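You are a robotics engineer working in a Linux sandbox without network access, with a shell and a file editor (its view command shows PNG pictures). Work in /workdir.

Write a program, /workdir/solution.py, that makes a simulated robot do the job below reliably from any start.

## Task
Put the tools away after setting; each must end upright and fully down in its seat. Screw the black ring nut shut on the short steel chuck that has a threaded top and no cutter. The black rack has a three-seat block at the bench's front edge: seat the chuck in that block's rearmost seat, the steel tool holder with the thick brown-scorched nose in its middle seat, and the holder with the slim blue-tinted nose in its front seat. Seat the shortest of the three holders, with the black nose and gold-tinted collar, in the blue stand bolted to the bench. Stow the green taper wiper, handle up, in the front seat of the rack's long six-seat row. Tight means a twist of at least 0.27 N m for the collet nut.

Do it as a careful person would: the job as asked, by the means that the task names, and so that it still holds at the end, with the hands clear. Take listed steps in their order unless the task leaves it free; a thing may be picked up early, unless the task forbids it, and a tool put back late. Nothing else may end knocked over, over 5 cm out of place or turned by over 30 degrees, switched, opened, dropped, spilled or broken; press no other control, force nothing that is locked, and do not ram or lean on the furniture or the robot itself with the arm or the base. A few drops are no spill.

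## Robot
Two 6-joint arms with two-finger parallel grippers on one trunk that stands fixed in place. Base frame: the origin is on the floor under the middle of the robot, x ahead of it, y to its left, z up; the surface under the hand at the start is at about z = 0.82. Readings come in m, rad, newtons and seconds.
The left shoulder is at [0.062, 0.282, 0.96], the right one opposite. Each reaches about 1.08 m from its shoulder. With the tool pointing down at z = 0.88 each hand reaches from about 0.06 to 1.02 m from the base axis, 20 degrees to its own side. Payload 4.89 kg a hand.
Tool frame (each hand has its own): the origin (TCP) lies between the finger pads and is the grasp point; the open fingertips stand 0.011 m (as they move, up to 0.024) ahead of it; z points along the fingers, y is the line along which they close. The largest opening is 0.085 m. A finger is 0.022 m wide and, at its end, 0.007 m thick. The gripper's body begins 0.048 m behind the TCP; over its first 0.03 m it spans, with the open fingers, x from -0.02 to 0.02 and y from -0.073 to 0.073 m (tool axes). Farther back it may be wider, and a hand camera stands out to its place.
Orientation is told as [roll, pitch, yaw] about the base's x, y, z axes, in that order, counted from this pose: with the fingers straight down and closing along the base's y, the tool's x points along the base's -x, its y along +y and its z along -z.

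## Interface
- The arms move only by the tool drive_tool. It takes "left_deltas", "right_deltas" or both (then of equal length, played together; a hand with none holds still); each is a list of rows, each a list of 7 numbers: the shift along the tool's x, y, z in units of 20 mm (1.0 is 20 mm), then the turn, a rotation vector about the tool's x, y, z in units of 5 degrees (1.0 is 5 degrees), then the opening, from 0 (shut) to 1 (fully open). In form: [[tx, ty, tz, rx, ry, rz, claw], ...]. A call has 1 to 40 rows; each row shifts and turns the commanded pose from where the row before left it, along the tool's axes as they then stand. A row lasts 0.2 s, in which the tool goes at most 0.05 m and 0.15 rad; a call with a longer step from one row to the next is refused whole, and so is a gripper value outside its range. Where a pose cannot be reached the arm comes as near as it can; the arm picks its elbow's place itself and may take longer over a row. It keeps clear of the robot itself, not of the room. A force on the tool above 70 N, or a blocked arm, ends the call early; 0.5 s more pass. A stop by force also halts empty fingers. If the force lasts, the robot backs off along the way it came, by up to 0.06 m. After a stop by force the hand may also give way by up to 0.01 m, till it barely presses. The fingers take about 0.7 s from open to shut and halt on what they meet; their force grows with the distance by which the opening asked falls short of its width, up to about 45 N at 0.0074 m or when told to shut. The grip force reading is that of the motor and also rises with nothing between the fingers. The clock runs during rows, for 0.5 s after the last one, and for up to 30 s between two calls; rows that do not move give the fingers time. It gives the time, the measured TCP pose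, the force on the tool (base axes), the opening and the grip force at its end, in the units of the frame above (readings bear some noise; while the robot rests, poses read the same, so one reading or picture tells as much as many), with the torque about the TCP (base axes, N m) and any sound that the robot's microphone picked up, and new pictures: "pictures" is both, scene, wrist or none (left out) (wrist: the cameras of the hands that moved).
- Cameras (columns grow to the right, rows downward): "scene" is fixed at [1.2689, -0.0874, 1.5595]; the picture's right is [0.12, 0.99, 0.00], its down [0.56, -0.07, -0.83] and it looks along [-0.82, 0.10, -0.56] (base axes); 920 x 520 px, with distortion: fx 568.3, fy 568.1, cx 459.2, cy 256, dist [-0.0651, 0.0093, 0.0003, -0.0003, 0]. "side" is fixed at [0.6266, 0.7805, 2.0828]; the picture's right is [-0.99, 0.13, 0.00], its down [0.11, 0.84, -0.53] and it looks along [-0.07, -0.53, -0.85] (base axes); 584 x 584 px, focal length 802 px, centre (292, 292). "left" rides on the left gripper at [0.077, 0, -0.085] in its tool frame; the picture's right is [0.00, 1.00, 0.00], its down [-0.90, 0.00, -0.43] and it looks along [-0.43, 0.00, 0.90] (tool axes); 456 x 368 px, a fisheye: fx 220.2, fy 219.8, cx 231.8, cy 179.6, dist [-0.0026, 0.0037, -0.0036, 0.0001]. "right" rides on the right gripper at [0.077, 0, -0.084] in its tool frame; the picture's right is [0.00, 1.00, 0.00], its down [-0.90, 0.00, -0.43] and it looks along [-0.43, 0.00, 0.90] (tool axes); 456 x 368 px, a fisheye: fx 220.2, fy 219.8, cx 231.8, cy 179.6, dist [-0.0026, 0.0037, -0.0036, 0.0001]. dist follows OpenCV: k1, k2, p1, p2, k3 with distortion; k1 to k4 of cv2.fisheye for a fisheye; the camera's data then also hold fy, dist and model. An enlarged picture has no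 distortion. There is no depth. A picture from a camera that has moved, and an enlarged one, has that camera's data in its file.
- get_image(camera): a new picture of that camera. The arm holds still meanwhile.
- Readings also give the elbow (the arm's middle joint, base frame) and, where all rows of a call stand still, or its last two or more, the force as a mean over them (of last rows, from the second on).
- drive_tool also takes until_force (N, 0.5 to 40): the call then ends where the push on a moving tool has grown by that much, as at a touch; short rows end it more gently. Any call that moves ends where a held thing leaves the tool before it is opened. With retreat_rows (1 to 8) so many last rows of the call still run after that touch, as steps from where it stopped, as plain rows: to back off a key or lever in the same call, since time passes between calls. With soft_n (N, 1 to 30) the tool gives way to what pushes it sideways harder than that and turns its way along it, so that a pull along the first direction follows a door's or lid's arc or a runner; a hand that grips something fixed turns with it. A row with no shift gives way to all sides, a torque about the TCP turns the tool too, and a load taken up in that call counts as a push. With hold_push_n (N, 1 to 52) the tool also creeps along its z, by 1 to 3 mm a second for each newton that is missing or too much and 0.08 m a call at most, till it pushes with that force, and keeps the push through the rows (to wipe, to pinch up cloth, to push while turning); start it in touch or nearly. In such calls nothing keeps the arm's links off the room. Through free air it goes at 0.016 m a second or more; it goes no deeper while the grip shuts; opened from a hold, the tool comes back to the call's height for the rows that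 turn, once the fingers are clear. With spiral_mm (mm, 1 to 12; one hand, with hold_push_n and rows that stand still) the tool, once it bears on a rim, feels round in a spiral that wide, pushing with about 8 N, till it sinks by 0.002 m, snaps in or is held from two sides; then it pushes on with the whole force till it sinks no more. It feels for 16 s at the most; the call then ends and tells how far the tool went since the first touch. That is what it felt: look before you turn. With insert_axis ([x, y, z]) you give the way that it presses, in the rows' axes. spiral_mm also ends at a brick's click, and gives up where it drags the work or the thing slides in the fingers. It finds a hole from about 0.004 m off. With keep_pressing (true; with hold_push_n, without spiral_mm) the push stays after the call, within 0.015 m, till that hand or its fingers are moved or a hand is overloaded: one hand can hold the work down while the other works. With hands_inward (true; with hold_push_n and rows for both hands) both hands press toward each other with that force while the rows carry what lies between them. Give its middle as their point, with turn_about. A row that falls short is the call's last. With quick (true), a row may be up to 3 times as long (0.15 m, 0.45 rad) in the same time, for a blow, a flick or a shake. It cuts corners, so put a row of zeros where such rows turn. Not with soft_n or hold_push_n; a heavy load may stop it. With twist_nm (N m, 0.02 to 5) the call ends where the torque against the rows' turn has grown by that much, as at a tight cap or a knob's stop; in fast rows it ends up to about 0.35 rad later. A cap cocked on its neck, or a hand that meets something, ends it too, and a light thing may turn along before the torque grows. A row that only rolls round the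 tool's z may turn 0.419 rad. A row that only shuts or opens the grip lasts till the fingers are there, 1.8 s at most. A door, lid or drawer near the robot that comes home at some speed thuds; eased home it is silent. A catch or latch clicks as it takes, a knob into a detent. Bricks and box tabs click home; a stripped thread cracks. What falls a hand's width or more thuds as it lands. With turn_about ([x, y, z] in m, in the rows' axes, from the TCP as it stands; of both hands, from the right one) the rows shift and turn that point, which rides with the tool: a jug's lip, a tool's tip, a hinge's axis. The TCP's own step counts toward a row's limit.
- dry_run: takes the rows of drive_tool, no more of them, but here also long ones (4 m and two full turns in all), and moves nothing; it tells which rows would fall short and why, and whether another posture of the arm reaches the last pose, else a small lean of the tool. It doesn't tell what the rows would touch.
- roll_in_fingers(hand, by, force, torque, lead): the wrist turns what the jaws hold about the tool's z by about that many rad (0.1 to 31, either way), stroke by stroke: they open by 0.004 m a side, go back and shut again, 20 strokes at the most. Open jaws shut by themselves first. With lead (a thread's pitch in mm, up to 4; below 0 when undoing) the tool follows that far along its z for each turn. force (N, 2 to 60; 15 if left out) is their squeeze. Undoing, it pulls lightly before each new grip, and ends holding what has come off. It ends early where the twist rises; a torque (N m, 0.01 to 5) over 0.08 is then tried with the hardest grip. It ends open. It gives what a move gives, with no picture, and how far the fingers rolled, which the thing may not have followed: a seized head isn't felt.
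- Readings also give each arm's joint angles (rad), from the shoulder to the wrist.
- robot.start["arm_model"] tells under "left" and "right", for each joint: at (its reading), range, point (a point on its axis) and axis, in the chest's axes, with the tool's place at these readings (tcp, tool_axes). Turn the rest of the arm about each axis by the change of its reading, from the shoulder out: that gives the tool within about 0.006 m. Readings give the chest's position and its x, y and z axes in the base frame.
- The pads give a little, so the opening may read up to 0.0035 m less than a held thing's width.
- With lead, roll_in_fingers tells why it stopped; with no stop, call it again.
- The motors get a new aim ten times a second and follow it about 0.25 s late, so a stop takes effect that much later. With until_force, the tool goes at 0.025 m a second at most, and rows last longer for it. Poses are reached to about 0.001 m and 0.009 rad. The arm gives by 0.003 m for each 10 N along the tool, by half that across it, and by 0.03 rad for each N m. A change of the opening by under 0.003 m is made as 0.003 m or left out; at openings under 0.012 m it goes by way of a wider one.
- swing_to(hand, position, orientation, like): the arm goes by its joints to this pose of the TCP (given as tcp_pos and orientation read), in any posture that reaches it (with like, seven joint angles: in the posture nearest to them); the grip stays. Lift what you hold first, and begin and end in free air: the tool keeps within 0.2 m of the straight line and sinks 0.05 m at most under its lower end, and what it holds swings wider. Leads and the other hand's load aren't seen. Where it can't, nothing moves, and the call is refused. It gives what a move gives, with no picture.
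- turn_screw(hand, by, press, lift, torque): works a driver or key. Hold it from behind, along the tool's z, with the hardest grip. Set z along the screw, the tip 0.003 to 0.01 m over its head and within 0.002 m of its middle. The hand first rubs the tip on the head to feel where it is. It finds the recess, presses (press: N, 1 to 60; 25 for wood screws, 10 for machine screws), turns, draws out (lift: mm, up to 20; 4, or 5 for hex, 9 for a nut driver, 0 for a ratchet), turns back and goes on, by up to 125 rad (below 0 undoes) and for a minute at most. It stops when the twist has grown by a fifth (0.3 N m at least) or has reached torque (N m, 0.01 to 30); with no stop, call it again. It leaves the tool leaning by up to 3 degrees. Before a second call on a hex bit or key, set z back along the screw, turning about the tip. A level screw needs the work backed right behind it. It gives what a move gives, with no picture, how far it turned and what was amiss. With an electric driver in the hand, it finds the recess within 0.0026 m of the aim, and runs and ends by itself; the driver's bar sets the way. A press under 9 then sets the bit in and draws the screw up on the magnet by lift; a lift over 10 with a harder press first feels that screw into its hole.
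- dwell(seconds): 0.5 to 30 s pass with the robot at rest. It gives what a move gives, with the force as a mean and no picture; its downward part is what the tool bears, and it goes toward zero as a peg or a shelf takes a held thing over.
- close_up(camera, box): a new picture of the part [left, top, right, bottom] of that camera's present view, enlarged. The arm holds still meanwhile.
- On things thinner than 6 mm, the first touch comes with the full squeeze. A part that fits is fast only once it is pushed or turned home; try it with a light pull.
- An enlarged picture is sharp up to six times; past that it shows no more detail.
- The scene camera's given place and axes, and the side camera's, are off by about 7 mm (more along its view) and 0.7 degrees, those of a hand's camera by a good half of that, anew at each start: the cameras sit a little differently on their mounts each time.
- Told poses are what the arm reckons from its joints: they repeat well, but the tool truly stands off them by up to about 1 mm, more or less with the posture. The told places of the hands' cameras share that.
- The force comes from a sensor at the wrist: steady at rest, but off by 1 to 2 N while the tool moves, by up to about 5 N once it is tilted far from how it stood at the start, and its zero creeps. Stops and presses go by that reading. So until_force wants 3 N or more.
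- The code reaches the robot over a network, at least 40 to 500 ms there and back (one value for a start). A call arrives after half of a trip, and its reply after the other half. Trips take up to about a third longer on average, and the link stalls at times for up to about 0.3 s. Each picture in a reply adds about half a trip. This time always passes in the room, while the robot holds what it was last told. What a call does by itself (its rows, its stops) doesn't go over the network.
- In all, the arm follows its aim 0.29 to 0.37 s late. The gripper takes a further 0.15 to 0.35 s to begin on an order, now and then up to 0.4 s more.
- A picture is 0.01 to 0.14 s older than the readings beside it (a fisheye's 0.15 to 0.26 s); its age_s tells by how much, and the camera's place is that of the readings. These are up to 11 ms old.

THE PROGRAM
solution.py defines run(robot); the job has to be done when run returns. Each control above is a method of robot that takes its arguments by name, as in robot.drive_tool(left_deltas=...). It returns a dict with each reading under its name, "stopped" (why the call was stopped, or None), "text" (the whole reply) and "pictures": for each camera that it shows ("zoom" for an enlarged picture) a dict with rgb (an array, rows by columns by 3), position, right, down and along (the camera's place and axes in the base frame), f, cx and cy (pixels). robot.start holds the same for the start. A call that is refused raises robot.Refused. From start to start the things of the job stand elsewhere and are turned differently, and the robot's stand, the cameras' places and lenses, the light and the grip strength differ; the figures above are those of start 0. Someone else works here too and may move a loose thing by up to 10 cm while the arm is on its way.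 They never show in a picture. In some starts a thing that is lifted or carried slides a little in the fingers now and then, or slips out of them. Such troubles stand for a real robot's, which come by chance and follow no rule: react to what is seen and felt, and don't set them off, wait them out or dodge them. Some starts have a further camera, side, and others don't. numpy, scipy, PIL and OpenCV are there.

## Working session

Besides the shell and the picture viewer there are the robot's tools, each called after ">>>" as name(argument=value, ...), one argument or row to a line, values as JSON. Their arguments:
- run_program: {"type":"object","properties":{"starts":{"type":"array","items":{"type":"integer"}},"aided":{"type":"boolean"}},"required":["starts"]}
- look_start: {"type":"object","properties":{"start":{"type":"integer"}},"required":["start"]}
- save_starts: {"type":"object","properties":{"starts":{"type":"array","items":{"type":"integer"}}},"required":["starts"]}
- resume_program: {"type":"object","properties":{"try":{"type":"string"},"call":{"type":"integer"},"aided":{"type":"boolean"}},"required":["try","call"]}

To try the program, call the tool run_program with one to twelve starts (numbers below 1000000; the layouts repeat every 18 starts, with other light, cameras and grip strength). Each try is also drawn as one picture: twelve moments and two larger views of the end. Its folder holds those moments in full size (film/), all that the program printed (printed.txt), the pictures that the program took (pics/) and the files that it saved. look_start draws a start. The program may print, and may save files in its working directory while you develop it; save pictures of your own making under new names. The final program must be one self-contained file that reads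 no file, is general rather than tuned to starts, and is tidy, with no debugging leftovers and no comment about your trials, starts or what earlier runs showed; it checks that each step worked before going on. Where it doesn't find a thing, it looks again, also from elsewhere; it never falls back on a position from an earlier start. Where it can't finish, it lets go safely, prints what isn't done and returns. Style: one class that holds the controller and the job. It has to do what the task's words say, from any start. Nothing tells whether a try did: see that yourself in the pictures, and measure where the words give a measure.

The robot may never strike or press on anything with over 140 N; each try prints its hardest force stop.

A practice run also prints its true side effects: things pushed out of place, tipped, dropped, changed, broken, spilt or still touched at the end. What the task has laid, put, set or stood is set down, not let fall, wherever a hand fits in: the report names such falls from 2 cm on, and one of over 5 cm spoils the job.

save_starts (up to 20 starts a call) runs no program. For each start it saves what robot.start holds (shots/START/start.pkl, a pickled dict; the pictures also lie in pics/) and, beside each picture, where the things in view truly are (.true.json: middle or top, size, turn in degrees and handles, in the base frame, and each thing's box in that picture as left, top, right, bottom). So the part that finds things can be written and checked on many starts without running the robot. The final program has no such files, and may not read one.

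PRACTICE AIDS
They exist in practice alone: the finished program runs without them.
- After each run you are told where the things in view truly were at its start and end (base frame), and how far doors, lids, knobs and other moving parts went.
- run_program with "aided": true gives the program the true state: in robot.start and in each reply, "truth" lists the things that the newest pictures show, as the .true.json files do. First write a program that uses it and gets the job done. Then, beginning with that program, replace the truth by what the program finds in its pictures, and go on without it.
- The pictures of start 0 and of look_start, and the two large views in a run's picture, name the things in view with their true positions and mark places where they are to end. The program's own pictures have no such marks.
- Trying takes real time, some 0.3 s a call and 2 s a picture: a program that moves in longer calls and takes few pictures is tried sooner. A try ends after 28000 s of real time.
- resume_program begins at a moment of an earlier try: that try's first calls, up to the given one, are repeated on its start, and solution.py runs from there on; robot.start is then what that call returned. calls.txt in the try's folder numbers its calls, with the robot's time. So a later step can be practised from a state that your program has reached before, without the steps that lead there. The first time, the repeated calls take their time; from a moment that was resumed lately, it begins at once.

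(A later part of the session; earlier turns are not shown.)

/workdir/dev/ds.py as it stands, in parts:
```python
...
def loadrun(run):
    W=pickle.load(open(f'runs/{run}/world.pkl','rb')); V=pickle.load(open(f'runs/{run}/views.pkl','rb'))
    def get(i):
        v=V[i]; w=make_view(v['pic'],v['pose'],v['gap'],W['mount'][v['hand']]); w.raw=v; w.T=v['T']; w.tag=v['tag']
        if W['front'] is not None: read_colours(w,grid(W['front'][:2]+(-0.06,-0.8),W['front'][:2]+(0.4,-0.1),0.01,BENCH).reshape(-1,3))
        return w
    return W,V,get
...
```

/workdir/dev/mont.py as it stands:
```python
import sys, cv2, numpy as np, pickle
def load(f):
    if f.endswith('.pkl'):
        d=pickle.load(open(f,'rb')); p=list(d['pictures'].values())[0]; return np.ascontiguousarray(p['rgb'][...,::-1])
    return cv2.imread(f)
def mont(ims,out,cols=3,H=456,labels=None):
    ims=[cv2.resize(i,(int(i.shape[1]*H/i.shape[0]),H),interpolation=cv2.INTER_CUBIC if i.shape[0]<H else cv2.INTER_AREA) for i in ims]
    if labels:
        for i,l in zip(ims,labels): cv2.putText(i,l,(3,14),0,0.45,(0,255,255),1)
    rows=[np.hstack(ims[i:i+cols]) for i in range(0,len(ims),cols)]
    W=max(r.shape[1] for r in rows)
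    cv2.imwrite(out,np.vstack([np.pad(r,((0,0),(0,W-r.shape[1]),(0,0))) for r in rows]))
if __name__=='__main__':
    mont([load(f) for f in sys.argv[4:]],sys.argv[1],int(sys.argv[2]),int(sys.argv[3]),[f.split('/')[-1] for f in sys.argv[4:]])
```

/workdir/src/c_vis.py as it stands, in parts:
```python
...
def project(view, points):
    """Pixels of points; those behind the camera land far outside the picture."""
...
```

```bash
cd /workdir; cat src/d_things.py; cat dev/hooks.py dev/drops.py dev/ds.py tmp/ed.py tmp/b12.py tmp/b3.py tmp/b8.py
```

```text
# ---------------------------------------------------------------- the things of the job

SHANK = [(0, 0), (0, 22.8), (32, 24)]
FLANGE = [(32.4, 31.4), (45.7, 31.5), (49, 27.4), (51.2, 27.4), (53.8, 31), (58, 30.9)]
NECK = [(58, 24), (60.5, 21), (81.7, 21)]
SECTIONS = {
    'seat': [(-0.6, 25.35), (-0.6, 38.75), (0, 38.75), (0, 25.35)],
    'stand': [(-33.5, 26.9), (-33.5, 40), (0, 40), (0, 26.9)],
    'nut': [(0, 20.3), (0, 24.6), (18.5, 24.8), (22.2, 21.9), (22.2, 12.3), (18, 12.3), (18, 20.3)],
    'bare chuck': [(32.4, 0)] + FLANGE + NECK + [(83, 19.4), (98, 19.5), (98, 15.8), (60, 12), (60, 0)],
    'chuck': SHANK + FLANGE + NECK + [(83, 21), (83, 24.6), (101.5, 24.8), (105.2, 21.9), (105.2, 12.3), (60, 12), (60, 0)],
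    'brown': SHANK + FLANGE + [(66, 17.7), (122, 13.3), (122, 7.6), (174, 7.6), (174, 0)],
    'blue': SHANK + FLANGE + [(58, 25.5), (65, 15.6), (138, 9.8), (138, 5.6), (185, 5.6), (185, 0)],
    'black': SHANK + FLANGE + [(58, 29.6), (67.3, 17), (103.5, 14.9), (103.5, 5.9), (154, 5.9), (154, 0)],
    'wiper': [(0, 0), (0, 22), (30, 25), (30, 29.7), (37, 29.8), (42, 11.7), (81, 10.6), (85.5, 16.7), (101, 16),
              (104.5, 14.2), (107, 8), (107, 0)]}
# Marks that tell the things apart: (colour, height, radius) in mm, the most telling first.
MARKS = {
    'nut': [('dark', 15, 24), ('dark', 8, 24), ('dark', 19, -19), ('steel', 3, 40), ('steel', 19, -42)],
    'chuck': [('dark', 96, 24), ('dark', 88, 24), ('steel', 70, 21), ('steel', 47, 30), ('steel', 38, 31)],
    'bare chuck': [('blue', 15, 40), ('blue', 30, 38), ('steel', 70, 21), ('steel', 90, 19)],
    'brown': [('brown', 97, 15), ('dark', 150, 7), ('dark', 132, 7), ('dark', 166, 7), ('steel', 70, 17)],
    'blue': [('blue', 130, 10), ('dark', 152, 5), ('dark', 175, 5), ('steel', 98, 13), ('steel', 75, 15)],
    'black': [('dark', 128, 5), ('dark', 92, 15), ('dark', 80, 16), ('dark', 146, 5), ('steel', 47, 30)],
    'wiper': [('green', 94, 16), ('green', 60, 11), ('green', 39, 22)]}
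GLINT = (0.35, 0.1)     # what a lesser mark still counts where a reflection hides its colour: lying, standing
SHAPES = {name: turned(section) for name, section in SECTIONS.items()}


def find_rings(view):
    """Middles of the white seat rings that a view shows on the rack's black top."""
    points = grid(view.origin - 0.45, view.origin + 0.45, 0.004, RACK_TOP)
    pixels = project(view, points)
    free = sample(view.free, pixels) > 0.5
    bright = sample(view.log.mean(2), pixels)
    rims, surrounds = (np.array([np.roll(image, np.round(radius / 0.004 * heading(angle)[:2]).astype(int), (0, 1))
                                 for angle in np.arange(16) * np.pi / 8])
                       for image, radius in ((bright, 0.033), (bright + 5 * ~free, 0.046)))
    dullness = np.percentile(bright[free], 99) - np.sort(rims, axis=0)[3]
    scores = np.sort(rims - surrounds, axis=0)[3:8].mean(0) - np.maximum(dullness - 0.3, 0)
    points, scores = points[scores > 0.3], scores[scores > 0.3]
    return points[best_spots(points, scores, 12, 0.06)]


def merged(found):
    """One middle for each ring, from the rings that several views gave."""
    points = np.vstack(found)
    together = np.linalg.norm(points[:, None] - points, axis=2) < 0.025
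    return np.array([np.median(points[together[i]], axis=0)
                     for i in best_spots(points, together.sum(1).astype(float), 12, 0.05)]).reshape(-1, 3)


def calibrate(views):
    """The error of a hand camera's mount and the seats' middles, from views of the rack out of many poses."""
    found = [find_rings(view) for view in views]
    rings = merged(found)
    pairs = [(view, i) for view, seen in zip(views, found) for i, ring in enumerate(rings)
             if (np.linalg.norm(seen - ring, axis=1) < 0.025).any()]

    def layout(x):
        for view in views:
            remount(view, x[:6])
        return [(view, SHAPES['seat'], np.r_[x[7 + 2 * i:9 + 2 * i], x[6]], UP) for view, i in pairs]

    x = np.r_[np.zeros(6), RACK_TOP, rings[:, :2].ravel()]
    spread = np.r_[[0.004] * 3, [0.01] * 3, 0.002, [0.01] * 2 * len(rings)]
    for reaches in ((14, 8, 4), (3, 2)):
        if len(pairs) < 8:
            return np.zeros(6), np.zeros((0, 3))
        x, matched, visible = fit(layout, x, spread, reaches)
        pairs = [pair for pair, good in zip(pairs, matched > 0.55 * visible) if good]
    layout(x)
    return x[:6], np.array([[*x[7 + 2 * i:9 + 2 * i], x[6]] for i in {i for _, i in pairs}]).reshape(-1, 3)


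def seat_rows(rings):
    """The rings as rows, each from its front seat backward, from the robot's right to its left."""
    rows = []
    for ring in sorted(rings, key=lambda ring: ring[0]):
        row = next((row for row in rows if abs(ring[1] - row[-1][1]) < 0.035), None)
        if row is None:
            rows.append([ring])
        elif ring[0] - row[-1][0] < 0.15:
            row.append(ring)
    return sorted((row for row in rows if len(row) > 1), key=lambda row: row[0][1])


def colour_scores(views, name, feet, axes):
    scores, live = np.ones(len(feet)), np.arange(len(feet))
    for i, mark in enumerate(MARKS[name]):
        least = np.interp(np.abs(axes[live, 2]), (0.3, 0.9), GLINT) if i else 0
        scores[live] *= np.maximum(colour_match(views, mark, feet[live], axes[live]), least)
        live = live[scores[live] > 0.02]
    scores[scores <= 0.02] = 0
    return scores ** (1 / len(MARKS[name]))


def placed(views, name, foot, axis, spread, reaches=(5, 3, 2)):
    """A thing's place, fitted to the views from a first guess; spread is (sideways, in height, in tilt)."""
    across = unit(np.cross(axis, [0.6, 0.8, 0] if abs(axis[2]) > 0.7 else UP))
    middle = SHAPES[name].height / 2

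    def place(x):
        leaning = unit(axis + x[3] * across + x[4] * np.cross(axis, across))
        return foot + x[:3] + middle * (axis - leaning), leaning

    x, matched, visible = fit(lambda x: [(view, SHAPES[name], *place(x)) for view in views], np.zeros(5),
                              np.take(spread, [0, 0, 1, 2, 2]), reaches)
    foot, axis = place(x)
    return SimpleNamespace(name=name, foot=foot, axis=axis, views=views, edges=matched.sum() / (visible.sum() + 20))


def search(views, name, feet, axes, spread, others=()):
    """The best fitting of many possible places of a thing, with a score from 0 to 1; None if no colours agree.

    Places that these other things take up are left out.
    """
    colours = colour_scores(views, name, feet, axes)
    for other in others:
        colours *= np.linalg.norm(feet + axes * SHAPES[name].height / 2 - core_of(other)[:, None], axis=2).min(0) > 0.027
    best = np.argsort(-colours)[:15000]
    best = best[colours[best] > 0]
    feet, axes = feet[best], axes[best]
    scores = colours[best] * rough_scores(views, SHAPES[name], feet, axes) if len(best) else np.zeros(0)
    found = [placed(views, name, feet[i], axes[i], spread, reaches)
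             for i in best_spots(np.c_[feet, axes * 0.05], scores, 5, 0.012) for reaches in ((5, 3, 2), (10, 6, 3, 2))]
    for thing in found:
        thing.score = thing.edges * colour_scores(views, name, thing.foot[None], thing.axis[None])[0]
    return max(found, key=lambda thing: thing.score, default=None)


def fallen_places(views, name, points):
    """Feet and axes of the ways in which a thing may lie on those of the points where its colour shows."""
    tilts = (90, 180) if name == 'nut' else (72, 81, 90, 99)
    axes = np.array([np.sin(tilt * DEG) * heading(turn * DEG) + np.cos(tilt * DEG) * UP
                     for tilt in tilts for turn in np.arange(0, 360, 6 if tilt < 180 else 360)])
    colour, height, _ = MARKS[name][0]
    marks = height / 1000 * axes + drop_to(name, axes)[:, None] * UP
    likely = np.max([np.mean([sample(view.colours[colour], project(view, points + level * UP)) for view in views], axis=0)
                     for level in np.linspace(marks[:, 2].min(), marks[:, 2].max(), 4)], axis=0)
    points = points[np.argsort(-likely)[:min(3000, (likely > 0.3).sum())]]
    return (points[:, None] + marks * UP - height / 1000 * axes).reshape(-1, 3), np.tile(axes, (len(points), 1))


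def at_rest(thing):
    """Fits a thing anew, as resting exactly on the bench if it seems to; the nut is tried both ways round."""
    name, steep = thing.name, abs(thing.axis[2]) > np.cos(8 * DEG)
    fits = []
    for sign in (1, -1) if name == 'nut' else (1,):
        axis, spread = sign * thing.axis, (0.003, 0.003, 0.03)
        middle = middle_of(thing)
        if abs(height_over_bench(thing)) < 0.006:
            axis, spread = (np.sign(axis[2]) * UP, (0.003, 1e-5, 1e-5)) if steep else (axis, (0.003, 1e-5, 0.03))
            middle[2] = BENCH + drop_to(name, axis) + axis[2] * SHAPES[name].height / 2
        fits.append(placed(thing.views, name, middle - axis * SHAPES[name].height / 2, axis, spread))
    return max(fits, key=lambda thing: thing.edges)


def carve(views, cells, top=0.4):
    """How high something stands on each cell of the bench: up to where some view first sees bare bench past it."""
    heights = np.zeros(len(cells))
    live = np.arange(len(cells))
    for z in np.arange(0.005, top, 0.01):
        clear = np.zeros(len(live))
        for view in views:
            clear += sample(view.bare, project(view, cells[live] + z * UP))
        live = live[clear < 0.9]
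        heights[live] = z + 0.005
    return heights


def width_at(name, height):
    """The opening of fingers that grip a thing at this height."""
    section = SHAPES[name].section
    outside = section[:section[:, 0].argmax() + 1]
    return 2 * np.interp(np.add.outer(height, np.linspace(-0.013, 0.007, 11)), *outside.T).max(-1)


def middle_of(thing):
    return thing.foot + thing.axis * SHAPES[thing.name].height / 2


def core_of(thing):
    return chain(thing.foot, thing.foot + thing.axis * SHAPES[thing.name].height, 8)


def drop_to(name, axes):
    """How far the body's lowest point lies under its foot point, for each of these axes."""
    height, radius = SHAPES[name].section.T
    rise = axes[..., 2:]
    return (radius * np.sqrt(np.maximum(1 - rise ** 2, 0)) - height * rise).max(-1)


def height_over_bench(thing):
    return thing.foot[2] - drop_to(thing.name, thing.axis) - BENCH


def skin(name, foot, axis):
    """Points about 8 mm apart on a thing's surface."""
    across = unit(np.cross(axis, [0.6, 0.8, 0] if abs(axis[2]) > 0.7 else UP))
    section = SHAPES[name].section
    points = []
    for a, b in zip(section, section[1:]):
        for height, radius in chain(a, b, int(np.linalg.norm(b - a) / 0.008) + 2)[1:]:
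            ring = heading(np.linspace(0, 2 * np.pi, int(radius * 800) + 1, False))
            points.append(foot + (radius * ring + height * UP) @ [across, np.cross(axis, across), axis])
    return np.vstack(points)


def lean_of(axis):
    """The shortest turn from upright to this axis, as a rotation vector."""
    return unit(np.cross(UP, axis) + [1e-9, 0, 0]) * np.arccos(np.clip(axis[2], -1, 1))


import pickle, traceback, time
KIND={0.174:'brown',0.185:'blue',0.154:'black'}
NAMES={'collet nut':'nut','collet chuck':'chuck','taper wiper':'wiper','assembly stand':'stand'}
np.set_printoptions(suppress=True,linewidth=250,precision=3)
class Spy:
    def __init__(s,r,dev): s._r=r; s._d=dev; s.start=r.start; s.Refused=r.Refused; s.n=0
    def __getattr__(s,k):
        f=getattr(s._r,k)
        def g(**kw):
            rep=f(**kw); s.n+=1; s._d.saw(k,kw,rep); return rep
        return g
class Dev(ToolStower):
    def __init__(s,robot):
        s.T={}; s.out=[]; s.f=open('log.txt','w'); s.short=[]; s.ctx=''
        super().__init__(Spy(robot,s)); s.saw('start',{},robot.start)
    def saw(s,k,kw,rep):
        for t in rep.get('truth') or []:
            n=t['name']; n=KIND.get(max(t['size']),n) if n=='tool holder' else NAMES.get(n,n)
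            s.T[n]=t
        if k=='drive_tool':
            h=s.hand; rows=kw.get(h+'_deltas',[]); o={a:b for a,b in kw.items() if 'deltas' not in a}
            heard=[l for l in rep['text'].split('\n') if 'heard' in l]
            print('   #%d t%.0f'%(s.robot.n,rep['clock']),h[0],len(rows),o or '',rep[h+'_tcp_pos'],np.round(np.degrees(rep[h+'_orientation']),1),'F',rep[h+'_contact_force'],'T',rep[h+'_wrist_torque'],'gap',rep[h+'_finger_gap'],rep[h+'_grasp_force'],(rep['stopped'] or '')[:90],*heard,file=s.f,flush=True)
    def log(s,*w):
        print('#%d'%s.robot.n,*w,file=s.f,flush=True)
        if w[0]=='MISHAP' and 'Error' in traceback.format_exc()[-200:] and 'RuntimeError' not in traceback.format_exc()[-300:]: print(traceback.format_exc(),file=s.f)
        if w[0] in('MISHAP','MISHAP2','twist','UNDONE'): s.short.append('T%.2f'%w[1] if w[0]=='twist' else '#%d '%s.robot.n+' '.join(str(x).replace('the ','').replace(' in fingers','')[:45] for x in w if x!='MISHAP'))
    def err(s,name,foot,axis):
        t=s.T.get(name.replace('bare ',''))
        if not t or 'centre' not in t: return ''
        h=0.098 if 'chuck' in name else SHAPES[name].height
        return 'err %s tilt %.1f true %s'%(np.round((foot+axis*h/2-t['centre'])*1000,1),np.degrees(np.arccos(min(axis[2],1))),t['tilt'])
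    def look(s):
        v=super().look()
        import inspect
        tag=inspect.stack()[1].function+'<'+inspect.stack()[2].function
        s.out.append(dict(tag=tag,n=s.robot.n,hand=s.hand,pic=dict(rgb=v.rgb,position=v.told_origin,right=v.told_axes[0],down=v.told_axes[1],along=v.told_axes[2],f=v.focal[0],fy=v.focal[1],cx=v.centre[0],cy=v.centre[1],dist=v.dist,model='fisheye'),pose=s.pose,gap=s.gap,T=dict(s.T),held=s.held and dict(vars(s.held)),things={k:dict(foot=t.foot,axis=t.axis) for k,t in s.things.items()}))
        s.log('look',len(s.out)-1,tag); return v
    def look_at_held(s):
        a=s.held; v=super().look_at_held(); b=s.held; s.out[-1]['held2']=dict(vars(b))
        s.log('held',b.name,'shift',np.round((b.foot-a.foot)*1000,1),'turn %.1f'%np.degrees(np.arccos(min(1,a.axis@b.axis))),s.err(b.name,s.held_thing().foot,s.held_thing().axis)); return v
    def locate(s,name):
        old=s.things.get(name)
        try: t=super().locate(name)
        except LookupError:
            s.short.append('LOST %s %s'%(name,s.T.get(name,{}).get('centre'))); raise
        if t.axis[2]<0.9: s.short.append('%s@%.0f'%(name,np.degrees(np.arccos(t.axis[2]))))
        elif old is not None and np.linalg.norm(old.foot-t.foot)>0.015: s.short.append('%s moved %.2f'%(name,np.linalg.norm(old.foot-t.foot)))
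        s.log('located',name,t.foot,t.axis,'%.2f'%t.edges,s.err(name,t.foot,t.axis)); return t
    def recheck(s,t,limit):
        try: d=super().recheck(t,limit); s.log('recheck',t.name,np.round(d*1000,1),s.err(t.name,t.foot,t.axis)); return d
        except RuntimeError: s.log('recheck FAILED',t.name,s.err(t.name,t.foot,t.axis)); raise
    def measure_chuck(s):
        f=super().measure_chuck(); s.log('chuck',s.err('chuck',f,UP)); return f
    def is_seated(s,name,views):
        r=super().is_seated(name,views); t=placed(views, name, s.floor(name), UP, (0.001, 0.004, 0.02), (8, 4, 2)); s.log('seated',name,r,'%.2f'%t.edges,np.round((t.foot-s.floor(name))*1000,1),s.err(name,t.foot,t.axis)); return r
    def survey(s):
        super().survey()
        s.log('mounts',*[np.round(m*1000,1) for m in s.mount.values()])
        for n,t in s.things.items(): s.log('survey',n,'%.2f'%t.score,t.foot,s.err(n,t.foot,t.axis))
        return True
    def dump(s):
        pickle.dump(s.out,open('views.pkl','wb'))
        pickle.dump({k:getattr(s,k) for k in('mount','seats','front','cells','heights','fixtures')},open('world.pkl','wb'))
def run(robot):
    d=Dev(robot)
    try: d.do_job()
    except Exception: print(traceback.format_exc()[-700:]); d.log(traceback.format_exc())
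    finally: d.dump(); print('; '.join(d.short)[-900:])


class Drop(Dev):
    def __init__(s,robot):
        super().__init__(robot)
        s.rng=np.random.default_rng(int(abs(robot.start['left_tcp_pos'][0]*1e4)+abs(robot.start['right_tcp_pos'][1]*1e5)))
        s.todrop=set(DROPS)
    def travel(s,goal):
        if s.held and s.held.name in s.todrop:
            s.todrop.remove(s.held.name)
            if s.held.name=='nut':
                p=shifted(s.pose,0.13*UP); p[5]=s.unwound(p*[1,1,1,1,1,0])[5]; s.move(shifted(s.pose,0.13*UP),p); p=p.copy(); p[4]=-s.rng.uniform(45,80)*DEG; s.move(p)
                for c in (0.8,0.): s.state=s.robot.drive_tool(**{s.hand+'_deltas':[[0,0,0,0,0,0,c]]})
                raise RuntimeError('DROP nut')
            way=[s.pose]+list(s.route(s.unwound(goal))); d=s.rng.uniform(0.06,0.2)
            if s.held.name=='nut': d+=0.02
            for a,b in zip(way,way[1:]):
                L=np.linalg.norm((b-a)[:3])
                if L>d:
                    poses=np.vstack([a,between(a,a+(b-a)*min(1,(d+0.03)/L),*CARRY)])
                    rows=rows_of(poses,0.)
                    for r in rows[-3:]: r[6]=min(1.,(s.gap+0.012)/MAX_GAP)
                    s.state=s.robot.drive_tool(**{s.hand+'_deltas':rows}); break
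                s.move(b); d-=L
            else:
                s.state=s.robot.drive_tool(**{s.hand+'_deltas':[[0,0,0,0,0,0,min(1.,(s.gap+0.012)/MAX_GAP)]]})
            s.state=s.robot.drive_tool(**{s.hand+'_deltas':[[0,0,0,0,0,0,0.]]})
            raise RuntimeError('DROP '+s.held.name)
        super().travel(goal)
    def drag_clear(s,t):
        s.short.append('drag'); s.log('drag'); super().drag_clear(t)
def run(robot):
    d=Drop(robot)
    try: d.do_job()
    except Exception: print(traceback.format_exc()[-700:]); d.log(traceback.format_exc())
    finally: d.dump(); print('; '.join(d.short).replace('MISHAP','M')[-1100:])
DROPS=['nut','chuck','brown','blue','black','wiper']
import pickle,sys,time,glob
sys.path.insert(0,'dev')
from mont import mont
exec(''.join(open(f).read() for f in sorted(glob.glob('src/[a-d]_*.py'))))
def load(run,mounts=None):
    V=pickle.load(open(f'runs/{run}/views.pkl','rb')); out=[]
    for v in V:
        w=make_view(v['pic'],v['pose'],v['gap'],np.zeros(6) if mounts is None else mounts[v['hand']]); w.tag=v['tag']; w.hand=v['hand']; w.T=v['T']; w.pose=v['pose']; w.gap=v['gap']; out.append(w)
    return out
def tr(T,n,z): t=T[n]; return np.array([*t.get('centre',t.get('top'))[:2],z])
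def draw(view,items,k=2,mask=False,crop=None):
    im=view.rgb[...,::-1].copy()
    im=(255*(im/255)**0.7).astype('u1')
    if mask: im[view.free<0.5,2]=120
    im=cv2.resize(im,None,fx=k,fy=k,interpolation=cv2.INTER_CUBIC)
    allp=[]
    for body,foot,axis in items:
        frame,out,up=facing_frame(view,foot,axis)
        e=outline(body,out,up,6/k*np.hypot(out,up)/view.focal[0]); px,_=edge_pixels(view,foot,frame,e); allp.append(px)
        for p,w in zip(px,e[:,6]):
            q=((p+.5)*k-.5); cv2.circle(im,(int(q[0]*16),int(q[1]*16)),10,(0,255,0) if w>0.5 else (0,200,255),-1,cv2.LINE_AA,4)
    if crop:
        P=np.vstack(allp); c=(P.min(0)+P.max(0))/2*k; r=max((P.max(0)-P.min(0)).max()*k*0.6,20)
        im=cv2.getRectSubPix(im,(int(2*r),int(2*r)),tuple(map(float,c)))
    return im
RUNS=[f'008_start{s}' for s in (0,1,2,7,11,14,17,30)]
def loadrun(run):
    W=pickle.load(open(f'runs/{run}/world.pkl','rb')); V=pickle.load(open(f'runs/{run}/views.pkl','rb'))
    def get(i):
        v=V[i]; w=make_view(v['pic'],v['pose'],v['gap'],W['mount'][v['hand']]); w.raw=v; w.T=v['T']; w.tag=v['tag']
        if W['front'] is not None: read_colours(w,grid(W['front'][:2]+(-0.06,-0.8),W['front'][:2]+(0.4,-0.1),0.01,BENCH).reshape(-1,3))
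        return w
    return W,V,get
np.set_printoptions(suppress=True,linewidth=200,precision=3)
def sub(f,a,b,n=1):
    s=open(f).read(); assert a in s,(f,a); open(f,'w').write(s.replace(a,b) if n==0 else s.replace(a,b,n))
def swap(f,start,end,new):
    s=open(f).read(); i=s.index(start); j=s.index(end,i+1) if end else len(s); open(f,'w').write(s[:i]+new+s[j:])
E='src/e_class.py'; F='src/f_job.py'; D='src/d_things.py'; C='src/c_vis.py'; B='src/b_kin.py'
import pickle,time,sys
exec(open('solution.py').read().split('import pickle, traceback')[0])
exec(open('dev/st0.py').read())
np.set_printoptions(suppress=True,precision=3,linewidth=200)
def world(run,n):
    W=pickle.load(open(f'runs/{run}/world.pkl','rb')); V=pickle.load(open(f'runs/{run}/views.pkl','rb'))
    v=[v for v in V if v['n']>=n][0]
    st=dict(ST)
    for h in HANDS: st[h+'_tcp_pos']=v['pose'][:3]; st[h+'_orientation']=v['pose'][3:]; st[h+'_finger_gap']=0.05
    s=ToolStower(SimpleNamespace(start=st)); s.__dict__.update(W); s.hand=v['hand']
    stand=s.seats['black']
    s.fixtures=np.vstack([solid(np.r_[s.front[:2], BENCH], *box) for box in RACK]+[grid(stand - 0.056, stand + 0.056, 0.008, BENCH + 0.014).reshape(-1, 3),skin('stand', stand, UP)])
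    s.things={k:SimpleNamespace(name=k,foot=t['foot'],axis=t['axis']) for k,t in v['things'].items()}; s.map_obstacles(); return s
if __name__=='__main__':
  for run,n,name in (('015_start7',280,'blue'),('015_start3',352,'wiper'),('015_start5',172,'brown'),('015_start5',231,'blue')):
    s=world(run,n); th=s.things[name]; t=time.time(); r=s.plan_righting(th); print(run,name,th.foot,th.axis,r[0],r[1],r[2] is not None and np.degrees(r[2][3:]),'%.1fs'%(time.time()-t))
    short,heights=FALLEN_GRIPS[name]; t=time.time(); r=s.plan_any_grasp(th,heights,[short,short+0.006],range(30,151,15)); print('   drag',r[0],r[1],r[2] is not None and (np.degrees(r[2][3:]),(r[2][:3]-th.foot)@th.axis),'%.1fs'%(time.time()-t))
exec(open('dev/ds.py').read())
ims=[]
for run,name,n0 in (('015_start5','black',281),('015_start7','blue',268),('015_start3','wiper',340)):
    W,V,get=loadrun(run)
    idx=[i for i,v in enumerate(V) if v['tag']=='look_around<locate' and v['n']>n0]
    for i in idx[:2]:
        w=get(i); im=(255*(w.rgb[...,::-1]/255)**0.7).astype('u1').copy(); cv2.putText(im,f"{run} {i}",(3,14),0,0.5,(0,255,255)); ims.append(im)
cv2.imwrite('tmp/o.png',np.vstack([np.hstack(ims[k::2]) for k in (0,1)]))
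exec(open('dev/ds.py').read())
for run,name,a in (('015_start7','chuck',43),('015_start0','chuck',38),('015_start5','black',84),('015_start5','black',91),('015_start5','black',97),('015_start3','wiper',105),('015_start7','blue',86)):
    W,V,get=loadrun(run); views=[get(a),get(a+1)]; c=np.array(V[a+1]['T'][name]['centre']); t0=time.time()
    p=grid(c-0.17,c+0.17,0.003,BENCH).reshape(-1,3)
    t=search(views,name,*fallen_places(views,name,p),(0.008,0.008,0.15)); print(run,name,middle_of(t)-c,t.axis,'%.2f %.2f'%(t.edges,t.score),'%.1fs'%(time.time()-t0))
```

```bash
cd /workdir; ls runs | tail -30; for s in 2 3 12 13; do echo == $s; cat runs/017_start$s/printed.txt | tail -c 1200; done; grep -n "MISHAP\|UNDONE\|located\|drag" runs/017_start3/log.txt | cut -c1-200
```

```text
014_start10
014_start11
014_start2
014_start4
014_start5
014_start7
014_start8
014_start9
015_start0
015_start3
015_start5
015_start7
016_start12
016_start15
016_start16
016_start19
016_start2
016_start20
016_start21
016_start22
016_start23
016_start24
016_start26
016_start4
017_start12
017_start13
017_start2
017_start3
017_start7
017_start9
== 2
ck-nosed holder was not found).
Not done: seating the taper wiper (the taper wiper was not found).
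k; chuck@91; drag; #266 hand met something on its way to chuck; chuck@91; drag; #279 hand met something on its way to chuck; chuck@89; drag; #292 hand met something on its way to chuck; chuck@91; drag; #305 hand met something on its way to chuck; chuck@91; drag; #334 hand met something on its way to chuck; chuck@91; drag; #348 hand met something on its way to chuck; chuck@91; drag; #361 hand met something on its way to chuck; chuck@91; drag; #374 hand met something on its way to chuck; chuck@83; drag; #384 chuck has moved; #403 DROP brown; brown@90; brown@91; brown@91; brown@91; brown@91; brown@91; #531 brown-nosed holder could not be stood up; brown@102; #593 blue-nosed holder slid; #610 DROP blue; blue@90; blue@90; blue@90; #709 DROP black; LOST black [0.664, 0.145, 0.852]; #758 black-nosed holder was not found; wiper moved 0.19; #778 DROP wiper; LOST wiper [0.385, 0.216, 0.035]; #828 taper wiper was not found; #833 UNDONE seating chuck chuck has moved; #833 UNDONE seating black-nosed holder black-nosed holder was not found; #833 UNDONE seating taper wiper taper wiper was not found
== 3
Not done: seating the black-nosed holder (the black-nosed holder was not found).
#61 DROP nut; nut@180; nut@89; T0.46; #171 DROP chuck; #210 DROP brown; brown@90; #271 DROP blue; blue@90; #331 DROP black; LOST black [0.481, 0.099, 0.852]; #394 black-nosed holder was not found; #410 DROP wiper; wiper@91; drag; wiper@91; drag; #443 a move was stopped: stopped in row 2 (left ha; wiper@91; drag; #459 a move was stopped: stopped in row 2 (left ha; wiper@91; drag; #474 a move was stopped: stopped in row 2 (left ha; wiper@91; wiper@101; #507 taper wiper has moved; wiper@48; wiper moved 0.02; #563 UNDONE seating black-nosed holder black-nosed holder was not found
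== 12
Not done: seating the chuck (the chuck was not found).
Not done: seating the black-nosed holder (the arm fell short of a pose).
#62 DROP nut; T0.43; #160 DROP chuck; LOST chuck [0.742, -0.099, 0.88]; #218 chuck was not found; #233 DROP brown; brown@90; #294 DROP blue; blue@90; #354 DROP black; #357 M2 black-nosed holder slipped; #389 arm fell short of a pose; #392 arm fell short of a pose; #395 arm fell short of a pose; #398 arm fell short of a pose; #401 arm fell short of a pose; #404 arm fell short of a pose; #407 arm fell short of a pose; #410 arm fell short of a pose; #413 arm fell short of a pose; #416 arm fell short of a pose; #419 arm fell short of a pose; #422 arm fell short of a pose; #425 arm fell short of a pose; #443 DROP wiper; wiper@108; drag; wiper@77; #549 UNDONE seating chuck chuck was not found; #549 UNDONE seating black-nosed holder arm fell short of a pose
== 13
ts seat is taken by the chuck).
Not done: seating the taper wiper (the taper wiper was not found).
2 hand met something on its way to collet nut; nut@180; #121 hand met something on its way to collet nut; nut@180; #140 hand met something on its way to collet nut; nut@180; #159 hand met something on its way to collet nut; nut@180; #178 hand met something on its way to collet nut; nut@180; #197 hand met something on its way to collet nut; nut@180; #216 hand met something on its way to collet nut; nut@180; #235 hand met something on its way to collet nut; nut@180; #254 hand met something on its way to collet nut; nut@180; #273 hand met something on its way to collet nut; nut@180; #292 hand met something on its way to collet nut; nut@180; #310 hand met something on its way to collet nut; #327 DROP brown; #365 DROP blue; blue@90; #410 its seat is taken by chuck; #426 DROP wiper; LOST wiper [1.095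, 1.527, 0.035]; #476 taper wiper was not found; #481 UNDONE screwing nut shut hand met something on its way to collet nut; #481 UNDONE seating chuck its nut is not shut; #481 UNDONE seating black-nosed holder its seat is taken by chuck; #481 UNDONE seating taper wiper taper wiper was not found
57:#48 located nut [ 0.619 -0.101  0.82 ] [0. 0. 1.] 0.55 err [-1.3 -0.6  0.1] tilt 0.0 true 0
73:#61 MISHAP DROP nut
93:#80 located nut [ 0.56  -0.086  0.842] [-0.  0. -1.] 0.48 err [-1.1  0.3  0.1] tilt 180.0 true 180
115:#99 located nut [ 0.558 -0.413  0.845] [0.707 0.707 0.012] 0.61 err [ 1.   0.7 -0.3] tilt 89.3 true 90
136:#117 located nut [ 0.619 -0.19   0.82 ] [0. 0. 1.] 0.62 err [0.9 1.1 0.1] tilt 0.0 true 0
184:#160 located chuck [0.719 0.119 0.832] [ 0.003 -0.     1.   ] 0.51 err [-1.2 -0.2 -0.7] tilt 0.2 true 0
199:#171 MISHAP DROP chuck
205:#177 located chuck [0.72  0.12  0.833] [0.002 0.001 1.   ] 0.48 err [-0.3 -0.2 -0.4] tilt 0.1 true 0
233:#199 located brown [ 0.509 -0.265  0.82 ] [0. 0. 1.] 0.39 err [ 1.2  0.5 -0. ] tilt 0.0 true 0
248:#210 MISHAP DROP brown
258:#220 located brown [ 0.57  -0.253  0.852] [ 0.988  0.156 -0.005] 0.49 err [ 0.5  0.7 -0.7] tilt 90.3 true 90
279:#238 located brown [ 0.574 -0.266  0.82 ] [0. 0. 1.] 0.34 err [ 0.8  0.4 -0. ] tilt 0.0 true 0
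307:#260 located blue [ 0.524 -0.124  0.82 ] [0. 0. 1.] 0.48 err [1.1 0.3 0.5] tilt 0.0 true 0
322:#271 MISHAP DROP blue
332:#281 located blue [ 0.556 -0.18   0.852] [ 0.464 -0.886 -0.006] 0.47 err [ 0.8  1.4 -0.7] tilt 90.4 true 90
352:#298 located blue [ 0.56  -0.175  0.82 ] [0. 0. 1.] 0.40 err [0.5 0.4 0.5] tilt 0.0 true 0
379:#319 located black [0.536 0.003 0.82 ] [0. 0. 1.] 0.44 err [ 1.3  0.4 -0. ] tilt 0.0 true 0
395:#331 MISHAP DROP black
458:#394 MISHAP the black-nosed holder was not found
480:#399 located wiper [0.54  0.198 0.82 ] [0. 0. 1.] 0.51 err [-0.3 -0.6  0.5] tilt 0.0 true 0
495:#410 MISHAP DROP wiper
505:#420 located wiper [0.478 0.24  0.851] [-0.714 -0.7   -0.023] 0.48 err [-0.  -0.4 -0.5] tilt 91.3 true 90
506:#420 drag
523:#434 located wiper [0.489 0.231 0.85 ] [-0.712 -0.702 -0.013] 0.47 err [-0.8 -0.1 -0.4] tilt 90.7 true 90
524:#434 drag
536:#443 MISHAP a move was stopped: stopped in row 2 (left hand): the arm was blocked (forearm on something outside); the commanded pose is now the measured one
543:#450 located wiper [0.489 0.232 0.85 ] [-0.71  -0.704 -0.013] 0.49 err [-1.   0.1 -0.4] tilt 90.8 true 90
544:#450 drag
556:#459 MISHAP a move was stopped: stopped in row 2 (left hand): the arm was blocked (forearm on something outside); the commanded pose is now the measured one
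563:#466 located wiper [0.489 0.232 0.85 ] [-0.711 -0.703 -0.011] 0.47 err [-0.8 -0.1 -0.4] tilt 90.6 true 90
564:#466 drag
575:#474 MISHAP a move was stopped: stopped in row 2 (left hand): the arm was blocked (forearm on something outside); the commanded pose is now the measured one
582:#481 located wiper [0.489 0.231 0.85 ] [-0.713 -0.701 -0.011] 0.47 err [-1.  -0.1 -0.3] tilt 90.6 true 90
607:#503 located wiper [0.48  0.107 0.863] [ 0.822  0.54  -0.184] 0.24 err [ -6.5 -12.5 -19. ] tilt 100.6 true 48
613:#507 MISHAP the taper wiper has moved
620:#514 located wiper [0.544 0.185 0.834] [-0.269 -0.691  0.671] 0.47 err [-0.4  0.4 -1.9] tilt 47.8 true 48
642:#533 located wiper [0.556 0.118 0.82 ] [-0. -0.  1.] 0.58 err [0.8 1.  0.5] tilt 0.0 true 0
682:#563 UNDONE seating the black-nosed holder the black-nosed holder was not found
```

```bash
cd /workdir; grep -n "MISHAP\|UNDONE\|located\|drag" runs/017_start2/log.txt | cut -c1-200
```

```text
57:#48 located nut [ 0.721 -0.1    0.82 ] [0. 0. 1.] 0.55 err [1.  0.3 0.1] tilt 0.0 true 0
73:#61 MISHAP DROP nut
89:#76 located nut [ 0.678 -0.094  0.842] [-0.  0. -1.] 0.50 err [0.6 0.4 0.1] tilt 180.0 true 180
111:#95 located nut [ 0.664 -0.412  0.845] [ 0.711  0.703 -0.006] 0.50 err [-2.6 -1.5  0.9] tilt 90.3 true 90
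132:#113 located nut [ 0.717 -0.072  0.82 ] [0. 0. 1.] 0.53 err [-1.  -1.9  0.1] tilt 0.0 true 0
181:#157 located chuck [0.822 0.121 0.833] [-0.    -0.004  1.   ] 0.49 err [ 2.   0.7 -0.4] tilt 0.2 true 0
196:#168 MISHAP DROP chuck
218:#190 located chuck [0.569 0.239 0.852] [-0.554 -0.832 -0.016] 0.37 err [-2.2 -1.8  0.5] tilt 90.9 true 90
219:#190 drag
228:#196 MISHAP the hand met something on its way to the chuck
236:#204 located chuck [0.572 0.241 0.852] [-0.559 -0.829 -0.014] 0.37 err [0.3 0.1 0.5] tilt 90.8 true 90
237:#204 drag
246:#210 MISHAP the hand met something on its way to the chuck
269:#233 located chuck [0.57  0.239 0.852] [-0.56  -0.828 -0.015] 0.37 err [-1.9 -1.7  0.4] tilt 90.9 true 90
270:#233 drag
279:#239 MISHAP the hand met something on its way to the chuck
287:#247 located chuck [0.572 0.241 0.852] [-0.559 -0.829 -0.014] 0.37 err [0.2 0.  0.5] tilt 90.8 true 90
288:#247 drag
297:#253 MISHAP the hand met something on its way to the chuck
304:#260 located chuck [0.571 0.241 0.852] [-0.548 -0.836 -0.02 ] 0.42 err [-0.2  0.3  0.4] tilt 91.2 true 90
305:#260 drag
314:#266 MISHAP the hand met something on its way to the chuck
321:#273 located chuck [0.571 0.241 0.852] [-0.551 -0.835 -0.021] 0.44 err [0.1 0.1 0.4] tilt 91.2 true 90
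322:#273 drag
331:#279 MISHAP the hand met something on its way to the chuck
338:#286 located chuck [0.513 0.154 0.851] [0.542 0.84  0.025] 0.35 err [-4.1 -5.   0.9] tilt 88.6 true 90
339:#286 drag
348:#292 MISHAP the hand met something on its way to the chuck
355:#299 located chuck [0.571 0.241 0.852] [-0.553 -0.833 -0.021] 0.43 err [0.2 0.  0.4] tilt 91.2 true 90
356:#299 drag
365:#305 MISHAP the hand met something on its way to the chuck
388:#328 located chuck [0.569 0.239 0.853] [-0.554 -0.832 -0.024] 0.37 err [-1.7 -1.5  0.4] tilt 91.4 true 90
389:#328 drag
398:#334 MISHAP the hand met something on its way to the chuck
406:#342 located chuck [0.572 0.241 0.852] [-0.558 -0.83  -0.013] 0.38 err [0.2 0.1 0.4] tilt 90.7 true 90
407:#342 drag
416:#348 MISHAP the hand met something on its way to the chuck
423:#355 located chuck [0.571 0.241 0.852] [-0.555 -0.832 -0.02 ] 0.43 err [-0.1  0.1  0.4] tilt 91.2 true 90
424:#355 drag
433:#361 MISHAP the hand met something on its way to the chuck
440:#368 located chuck [0.571 0.241 0.852] [-0.549 -0.836 -0.016] 0.42 err [-0.1 -0.1  0.4] tilt 90.9 true 90
441:#368 drag
450:#374 MISHAP the hand met something on its way to the chuck
457:#381 located chuck [0.574 0.238 0.848] [-0.653 -0.749  0.115] 0.23 err [-2.2  1.6  2.8] tilt 83.4 true 90
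458:#381 drag
463:#384 MISHAP the chuck has moved
471:#392 located brown [ 0.61  -0.264  0.82 ] [0. 0. 1.] 0.33 err [-1.5 -1.  -0. ] tilt 0.0 true 0
486:#403 MISHAP DROP brown
496:#413 located brown [ 0.59  -0.315  0.851] [-0.391 -0.92  -0.002] 0.44 err [-1.4 -1.3 -0.9] tilt 90.1 true 90
520:#434 located brown [ 0.606 -0.346  0.853] [ 0.541 -0.841 -0.02 ] 0.40 err [-1.1 -0.7 -1.2] tilt 91.1 true 90
544:#455 located brown [ 0.628 -0.367  0.852] [ 0.645 -0.764 -0.017] 0.41 err [-1.2 -0.4 -1.2] tilt 91.0 true 90
568:#476 located brown [ 0.65  -0.402  0.852] [ 0.65  -0.76  -0.016] 0.42 err [-1.3 -1.1 -1.1] tilt 90.9 true 90
592:#497 located brown [ 0.675 -0.431  0.852] [ 0.64  -0.768 -0.017] 0.42 err [-2.  -0.8 -1.2] tilt 90.9 true 90
616:#518 located brown [ 0.694 -0.465  0.852] [ 0.638 -0.77  -0.014] 0.40 err [-1.6 -0.9 -1. ] tilt 90.8 true 90
632:#531 MISHAP the brown-nosed holder could not be stood up
642:#541 located brown [ 0.689 -0.475  0.864] [ 0.617 -0.759 -0.208] 0.37 err [-2.2 -0.7  0.8] tilt 102.0 true 101
662:#558 located brown [ 0.666 -0.446  0.82 ] [0. 0. 1.] 0.34 err [-1.3 -0.5 -0. ] tilt 0.0 true 0
691:#581 located blue [ 0.619 -0.136  0.82 ] [0. 0. 1.] 0.39 err [-1.9 -1.4  0.5] tilt 0.0 true 0
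707:#593 MISHAP the blue-nosed holder slid in the fingers
713:#599 located blue [ 0.619 -0.137  0.82 ] [ 0. -0.  1.] 0.36 err [-1.8 -1.9  0.5] tilt 0.0 true 0
728:#610 MISHAP DROP blue
738:#620 located blue [ 0.669 -0.104  0.851] [0.74  0.673 0.003] 0.41 err [-1.7 -1.7 -0.4] tilt 89.8 true 90
758:#637 located blue [ 0.641 -0.231  0.852] [ 0.468  0.884 -0.004] 0.43 err [-1.3 -1.7 -0.7] tilt 90.2 true 90
783:#659 located blue [ 0.644 -0.184  0.851] [ 0.48   0.877 -0.001] 0.47 err [-1.5 -1.3 -0.6] tilt 90.0 true 90
803:#676 located blue [ 0.64 -0.18  0.82] [0. 0. 1.] 0.40 err [-1.2 -1.5  0.5] tilt 0.0 true 0
830:#697 located black [ 0.613 -0.023  0.82 ] [0. 0. 1.] 0.38 err [-0.9 -1.1 -0. ] tilt 0.0 true 0
846:#709 MISHAP DROP black
895:#758 MISHAP the black-nosed holder was not found
921:#767 located wiper [0.485 0.217 0.82 ] [0. 0. 1.] 0.50 err [0.7 0.2 0.5] tilt 0.0 true 0
936:#778 MISHAP DROP wiper
986:#828 MISHAP the taper wiper was not found
1010:#833 UNDONE seating the chuck the chuck has moved
1011:#833 UNDONE seating the black-nosed holder the black-nosed holder was not found
1012:#833 UNDONE seating the taper wiper the taper wiper was not found
```

```bash
cd /workdir; cat > tmp/c1.py <<'E'
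exec(open('dev/ds.py').read())
ims=[]
for run,name,n0,n1 in (('017_start3','black',331,394),('017_start2','black',709,758)):
    W,V,get=loadrun(run)
    idx=[i for i,v in enumerate(V) if n0<v['n']<=n1]
    print(run,W['front'],[(i,V[i]['tag'][:4],V[i]['T'][name]['centre']) for i in idx])
    pick=[i for i in idx if V[i]['tag'].startswith('look_around')][:6]
    for i in pick:
        w=get(i); im=(255*(w.rgb[...,::-1]/255)**0.7).astype('u1').copy(); cv2.putText(im,f"{run} {i}",(3,14),0,0.5,(0,255,255))
        p=project(w,np.array(V[i]['T'][name]['centre'])); cv2.circle(im,tuple(int(x) for x in p),4,(0,0,255),1); ims.append(im)
cv2.imwrite('tmp/o.png',np.vstack([np.hstack(ims[k:k+4]) for k in range(0,12,4)]))
E
python tmp/c1.py
```

```text
017_start3 [0.463 0.304 1.039] [(96, 'look', [0.481, 0.099, 0.852]), (97, 'look', [0.481, 0.099, 0.852]), (98, 'look', [0.481, 0.099, 0.852]), (99, 'look', [0.481, 0.099, 0.852]), (100, 'look', [0.481, 0.099, 0.852]), (101, 'look', [0.481, 0.099, 0.852]), (102, 'look', [0.481, 0.099, 0.852]), (103, 'look', [0.481, 0.099, 0.852]), (104, 'look', [0.481, 0.099, 0.852]), (105, 'look', [0.481, 0.099, 0.852]), (106, 'look', [0.481, 0.099, 0.852]), (107, 'look', [0.481, 0.099, 0.852]), (108, 'look', [0.481, 0.099, 0.852]), (109, 'look', [0.481, 0.099, 0.852]), (110, 'look', [0.481, 0.099, 0.852]), (111, 'look', [0.481, 0.099, 0.852]), (112, 'look', [0.481, 0.099, 0.852]), (113, 'look', [0.481, 0.099, 0.852]), (114, 'look', [0.481, 0.099, 0.852]), (115, 'look', [0.481, 0.099, 0.852]), (116, 'look', [0.481, 0.099, 0.852]), (117, 'look', [0.481, 0.099, 0.852]), (118, 'look', [0.481, 0.099, 0.852]), (119, 'look', [0.481, 0.099, 0.852]), (120, 'look', [0.481, 0.099, 0.852]), (121, 'look', [0.481, 0.099, 0.852]), (122, 'look', [0.481, 0.099, 0.852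]), (123, 'look', [0.481, 0.099, 0.852])]
017_start2 [0.561 0.302 1.039] [(210, 'look', [0.664, 0.145, 0.852]), (211, 'look', [0.664, 0.145, 0.852]), (212, 'look', [0.664, 0.145, 0.852]), (213, 'look', [0.664, 0.145, 0.852]), (214, 'look', [0.664, 0.145, 0.852]), (215, 'look', [0.664, 0.145, 0.852]), (216, 'look', [0.664, 0.145, 0.852]), (217, 'look', [0.664, 0.145, 0.852]), (218, 'look', [0.664, 0.145, 0.852]), (219, 'look', [0.664, 0.145, 0.852]), (220, 'look', [0.664, 0.145, 0.852]), (221, 'look', [0.664, 0.145, 0.852]), (222, 'look', [0.664, 0.145, 0.852]), (223, 'look', [0.664, 0.145, 0.852]), (224, 'look', [0.664, 0.145, 0.852]), (225, 'look', [0.664, 0.145, 0.852]), (226, 'look', [0.664, 0.145, 0.852]), (227, 'look', [0.664, 0.145, 0.852]), (228, 'look', [0.664, 0.145, 0.852]), (229, 'look', [0.664, 0.145, 0.852]), (230, 'look', [0.664, 0.145, 0.852]), (231, 'look', [0.664, 0.145, 0.852])]
```

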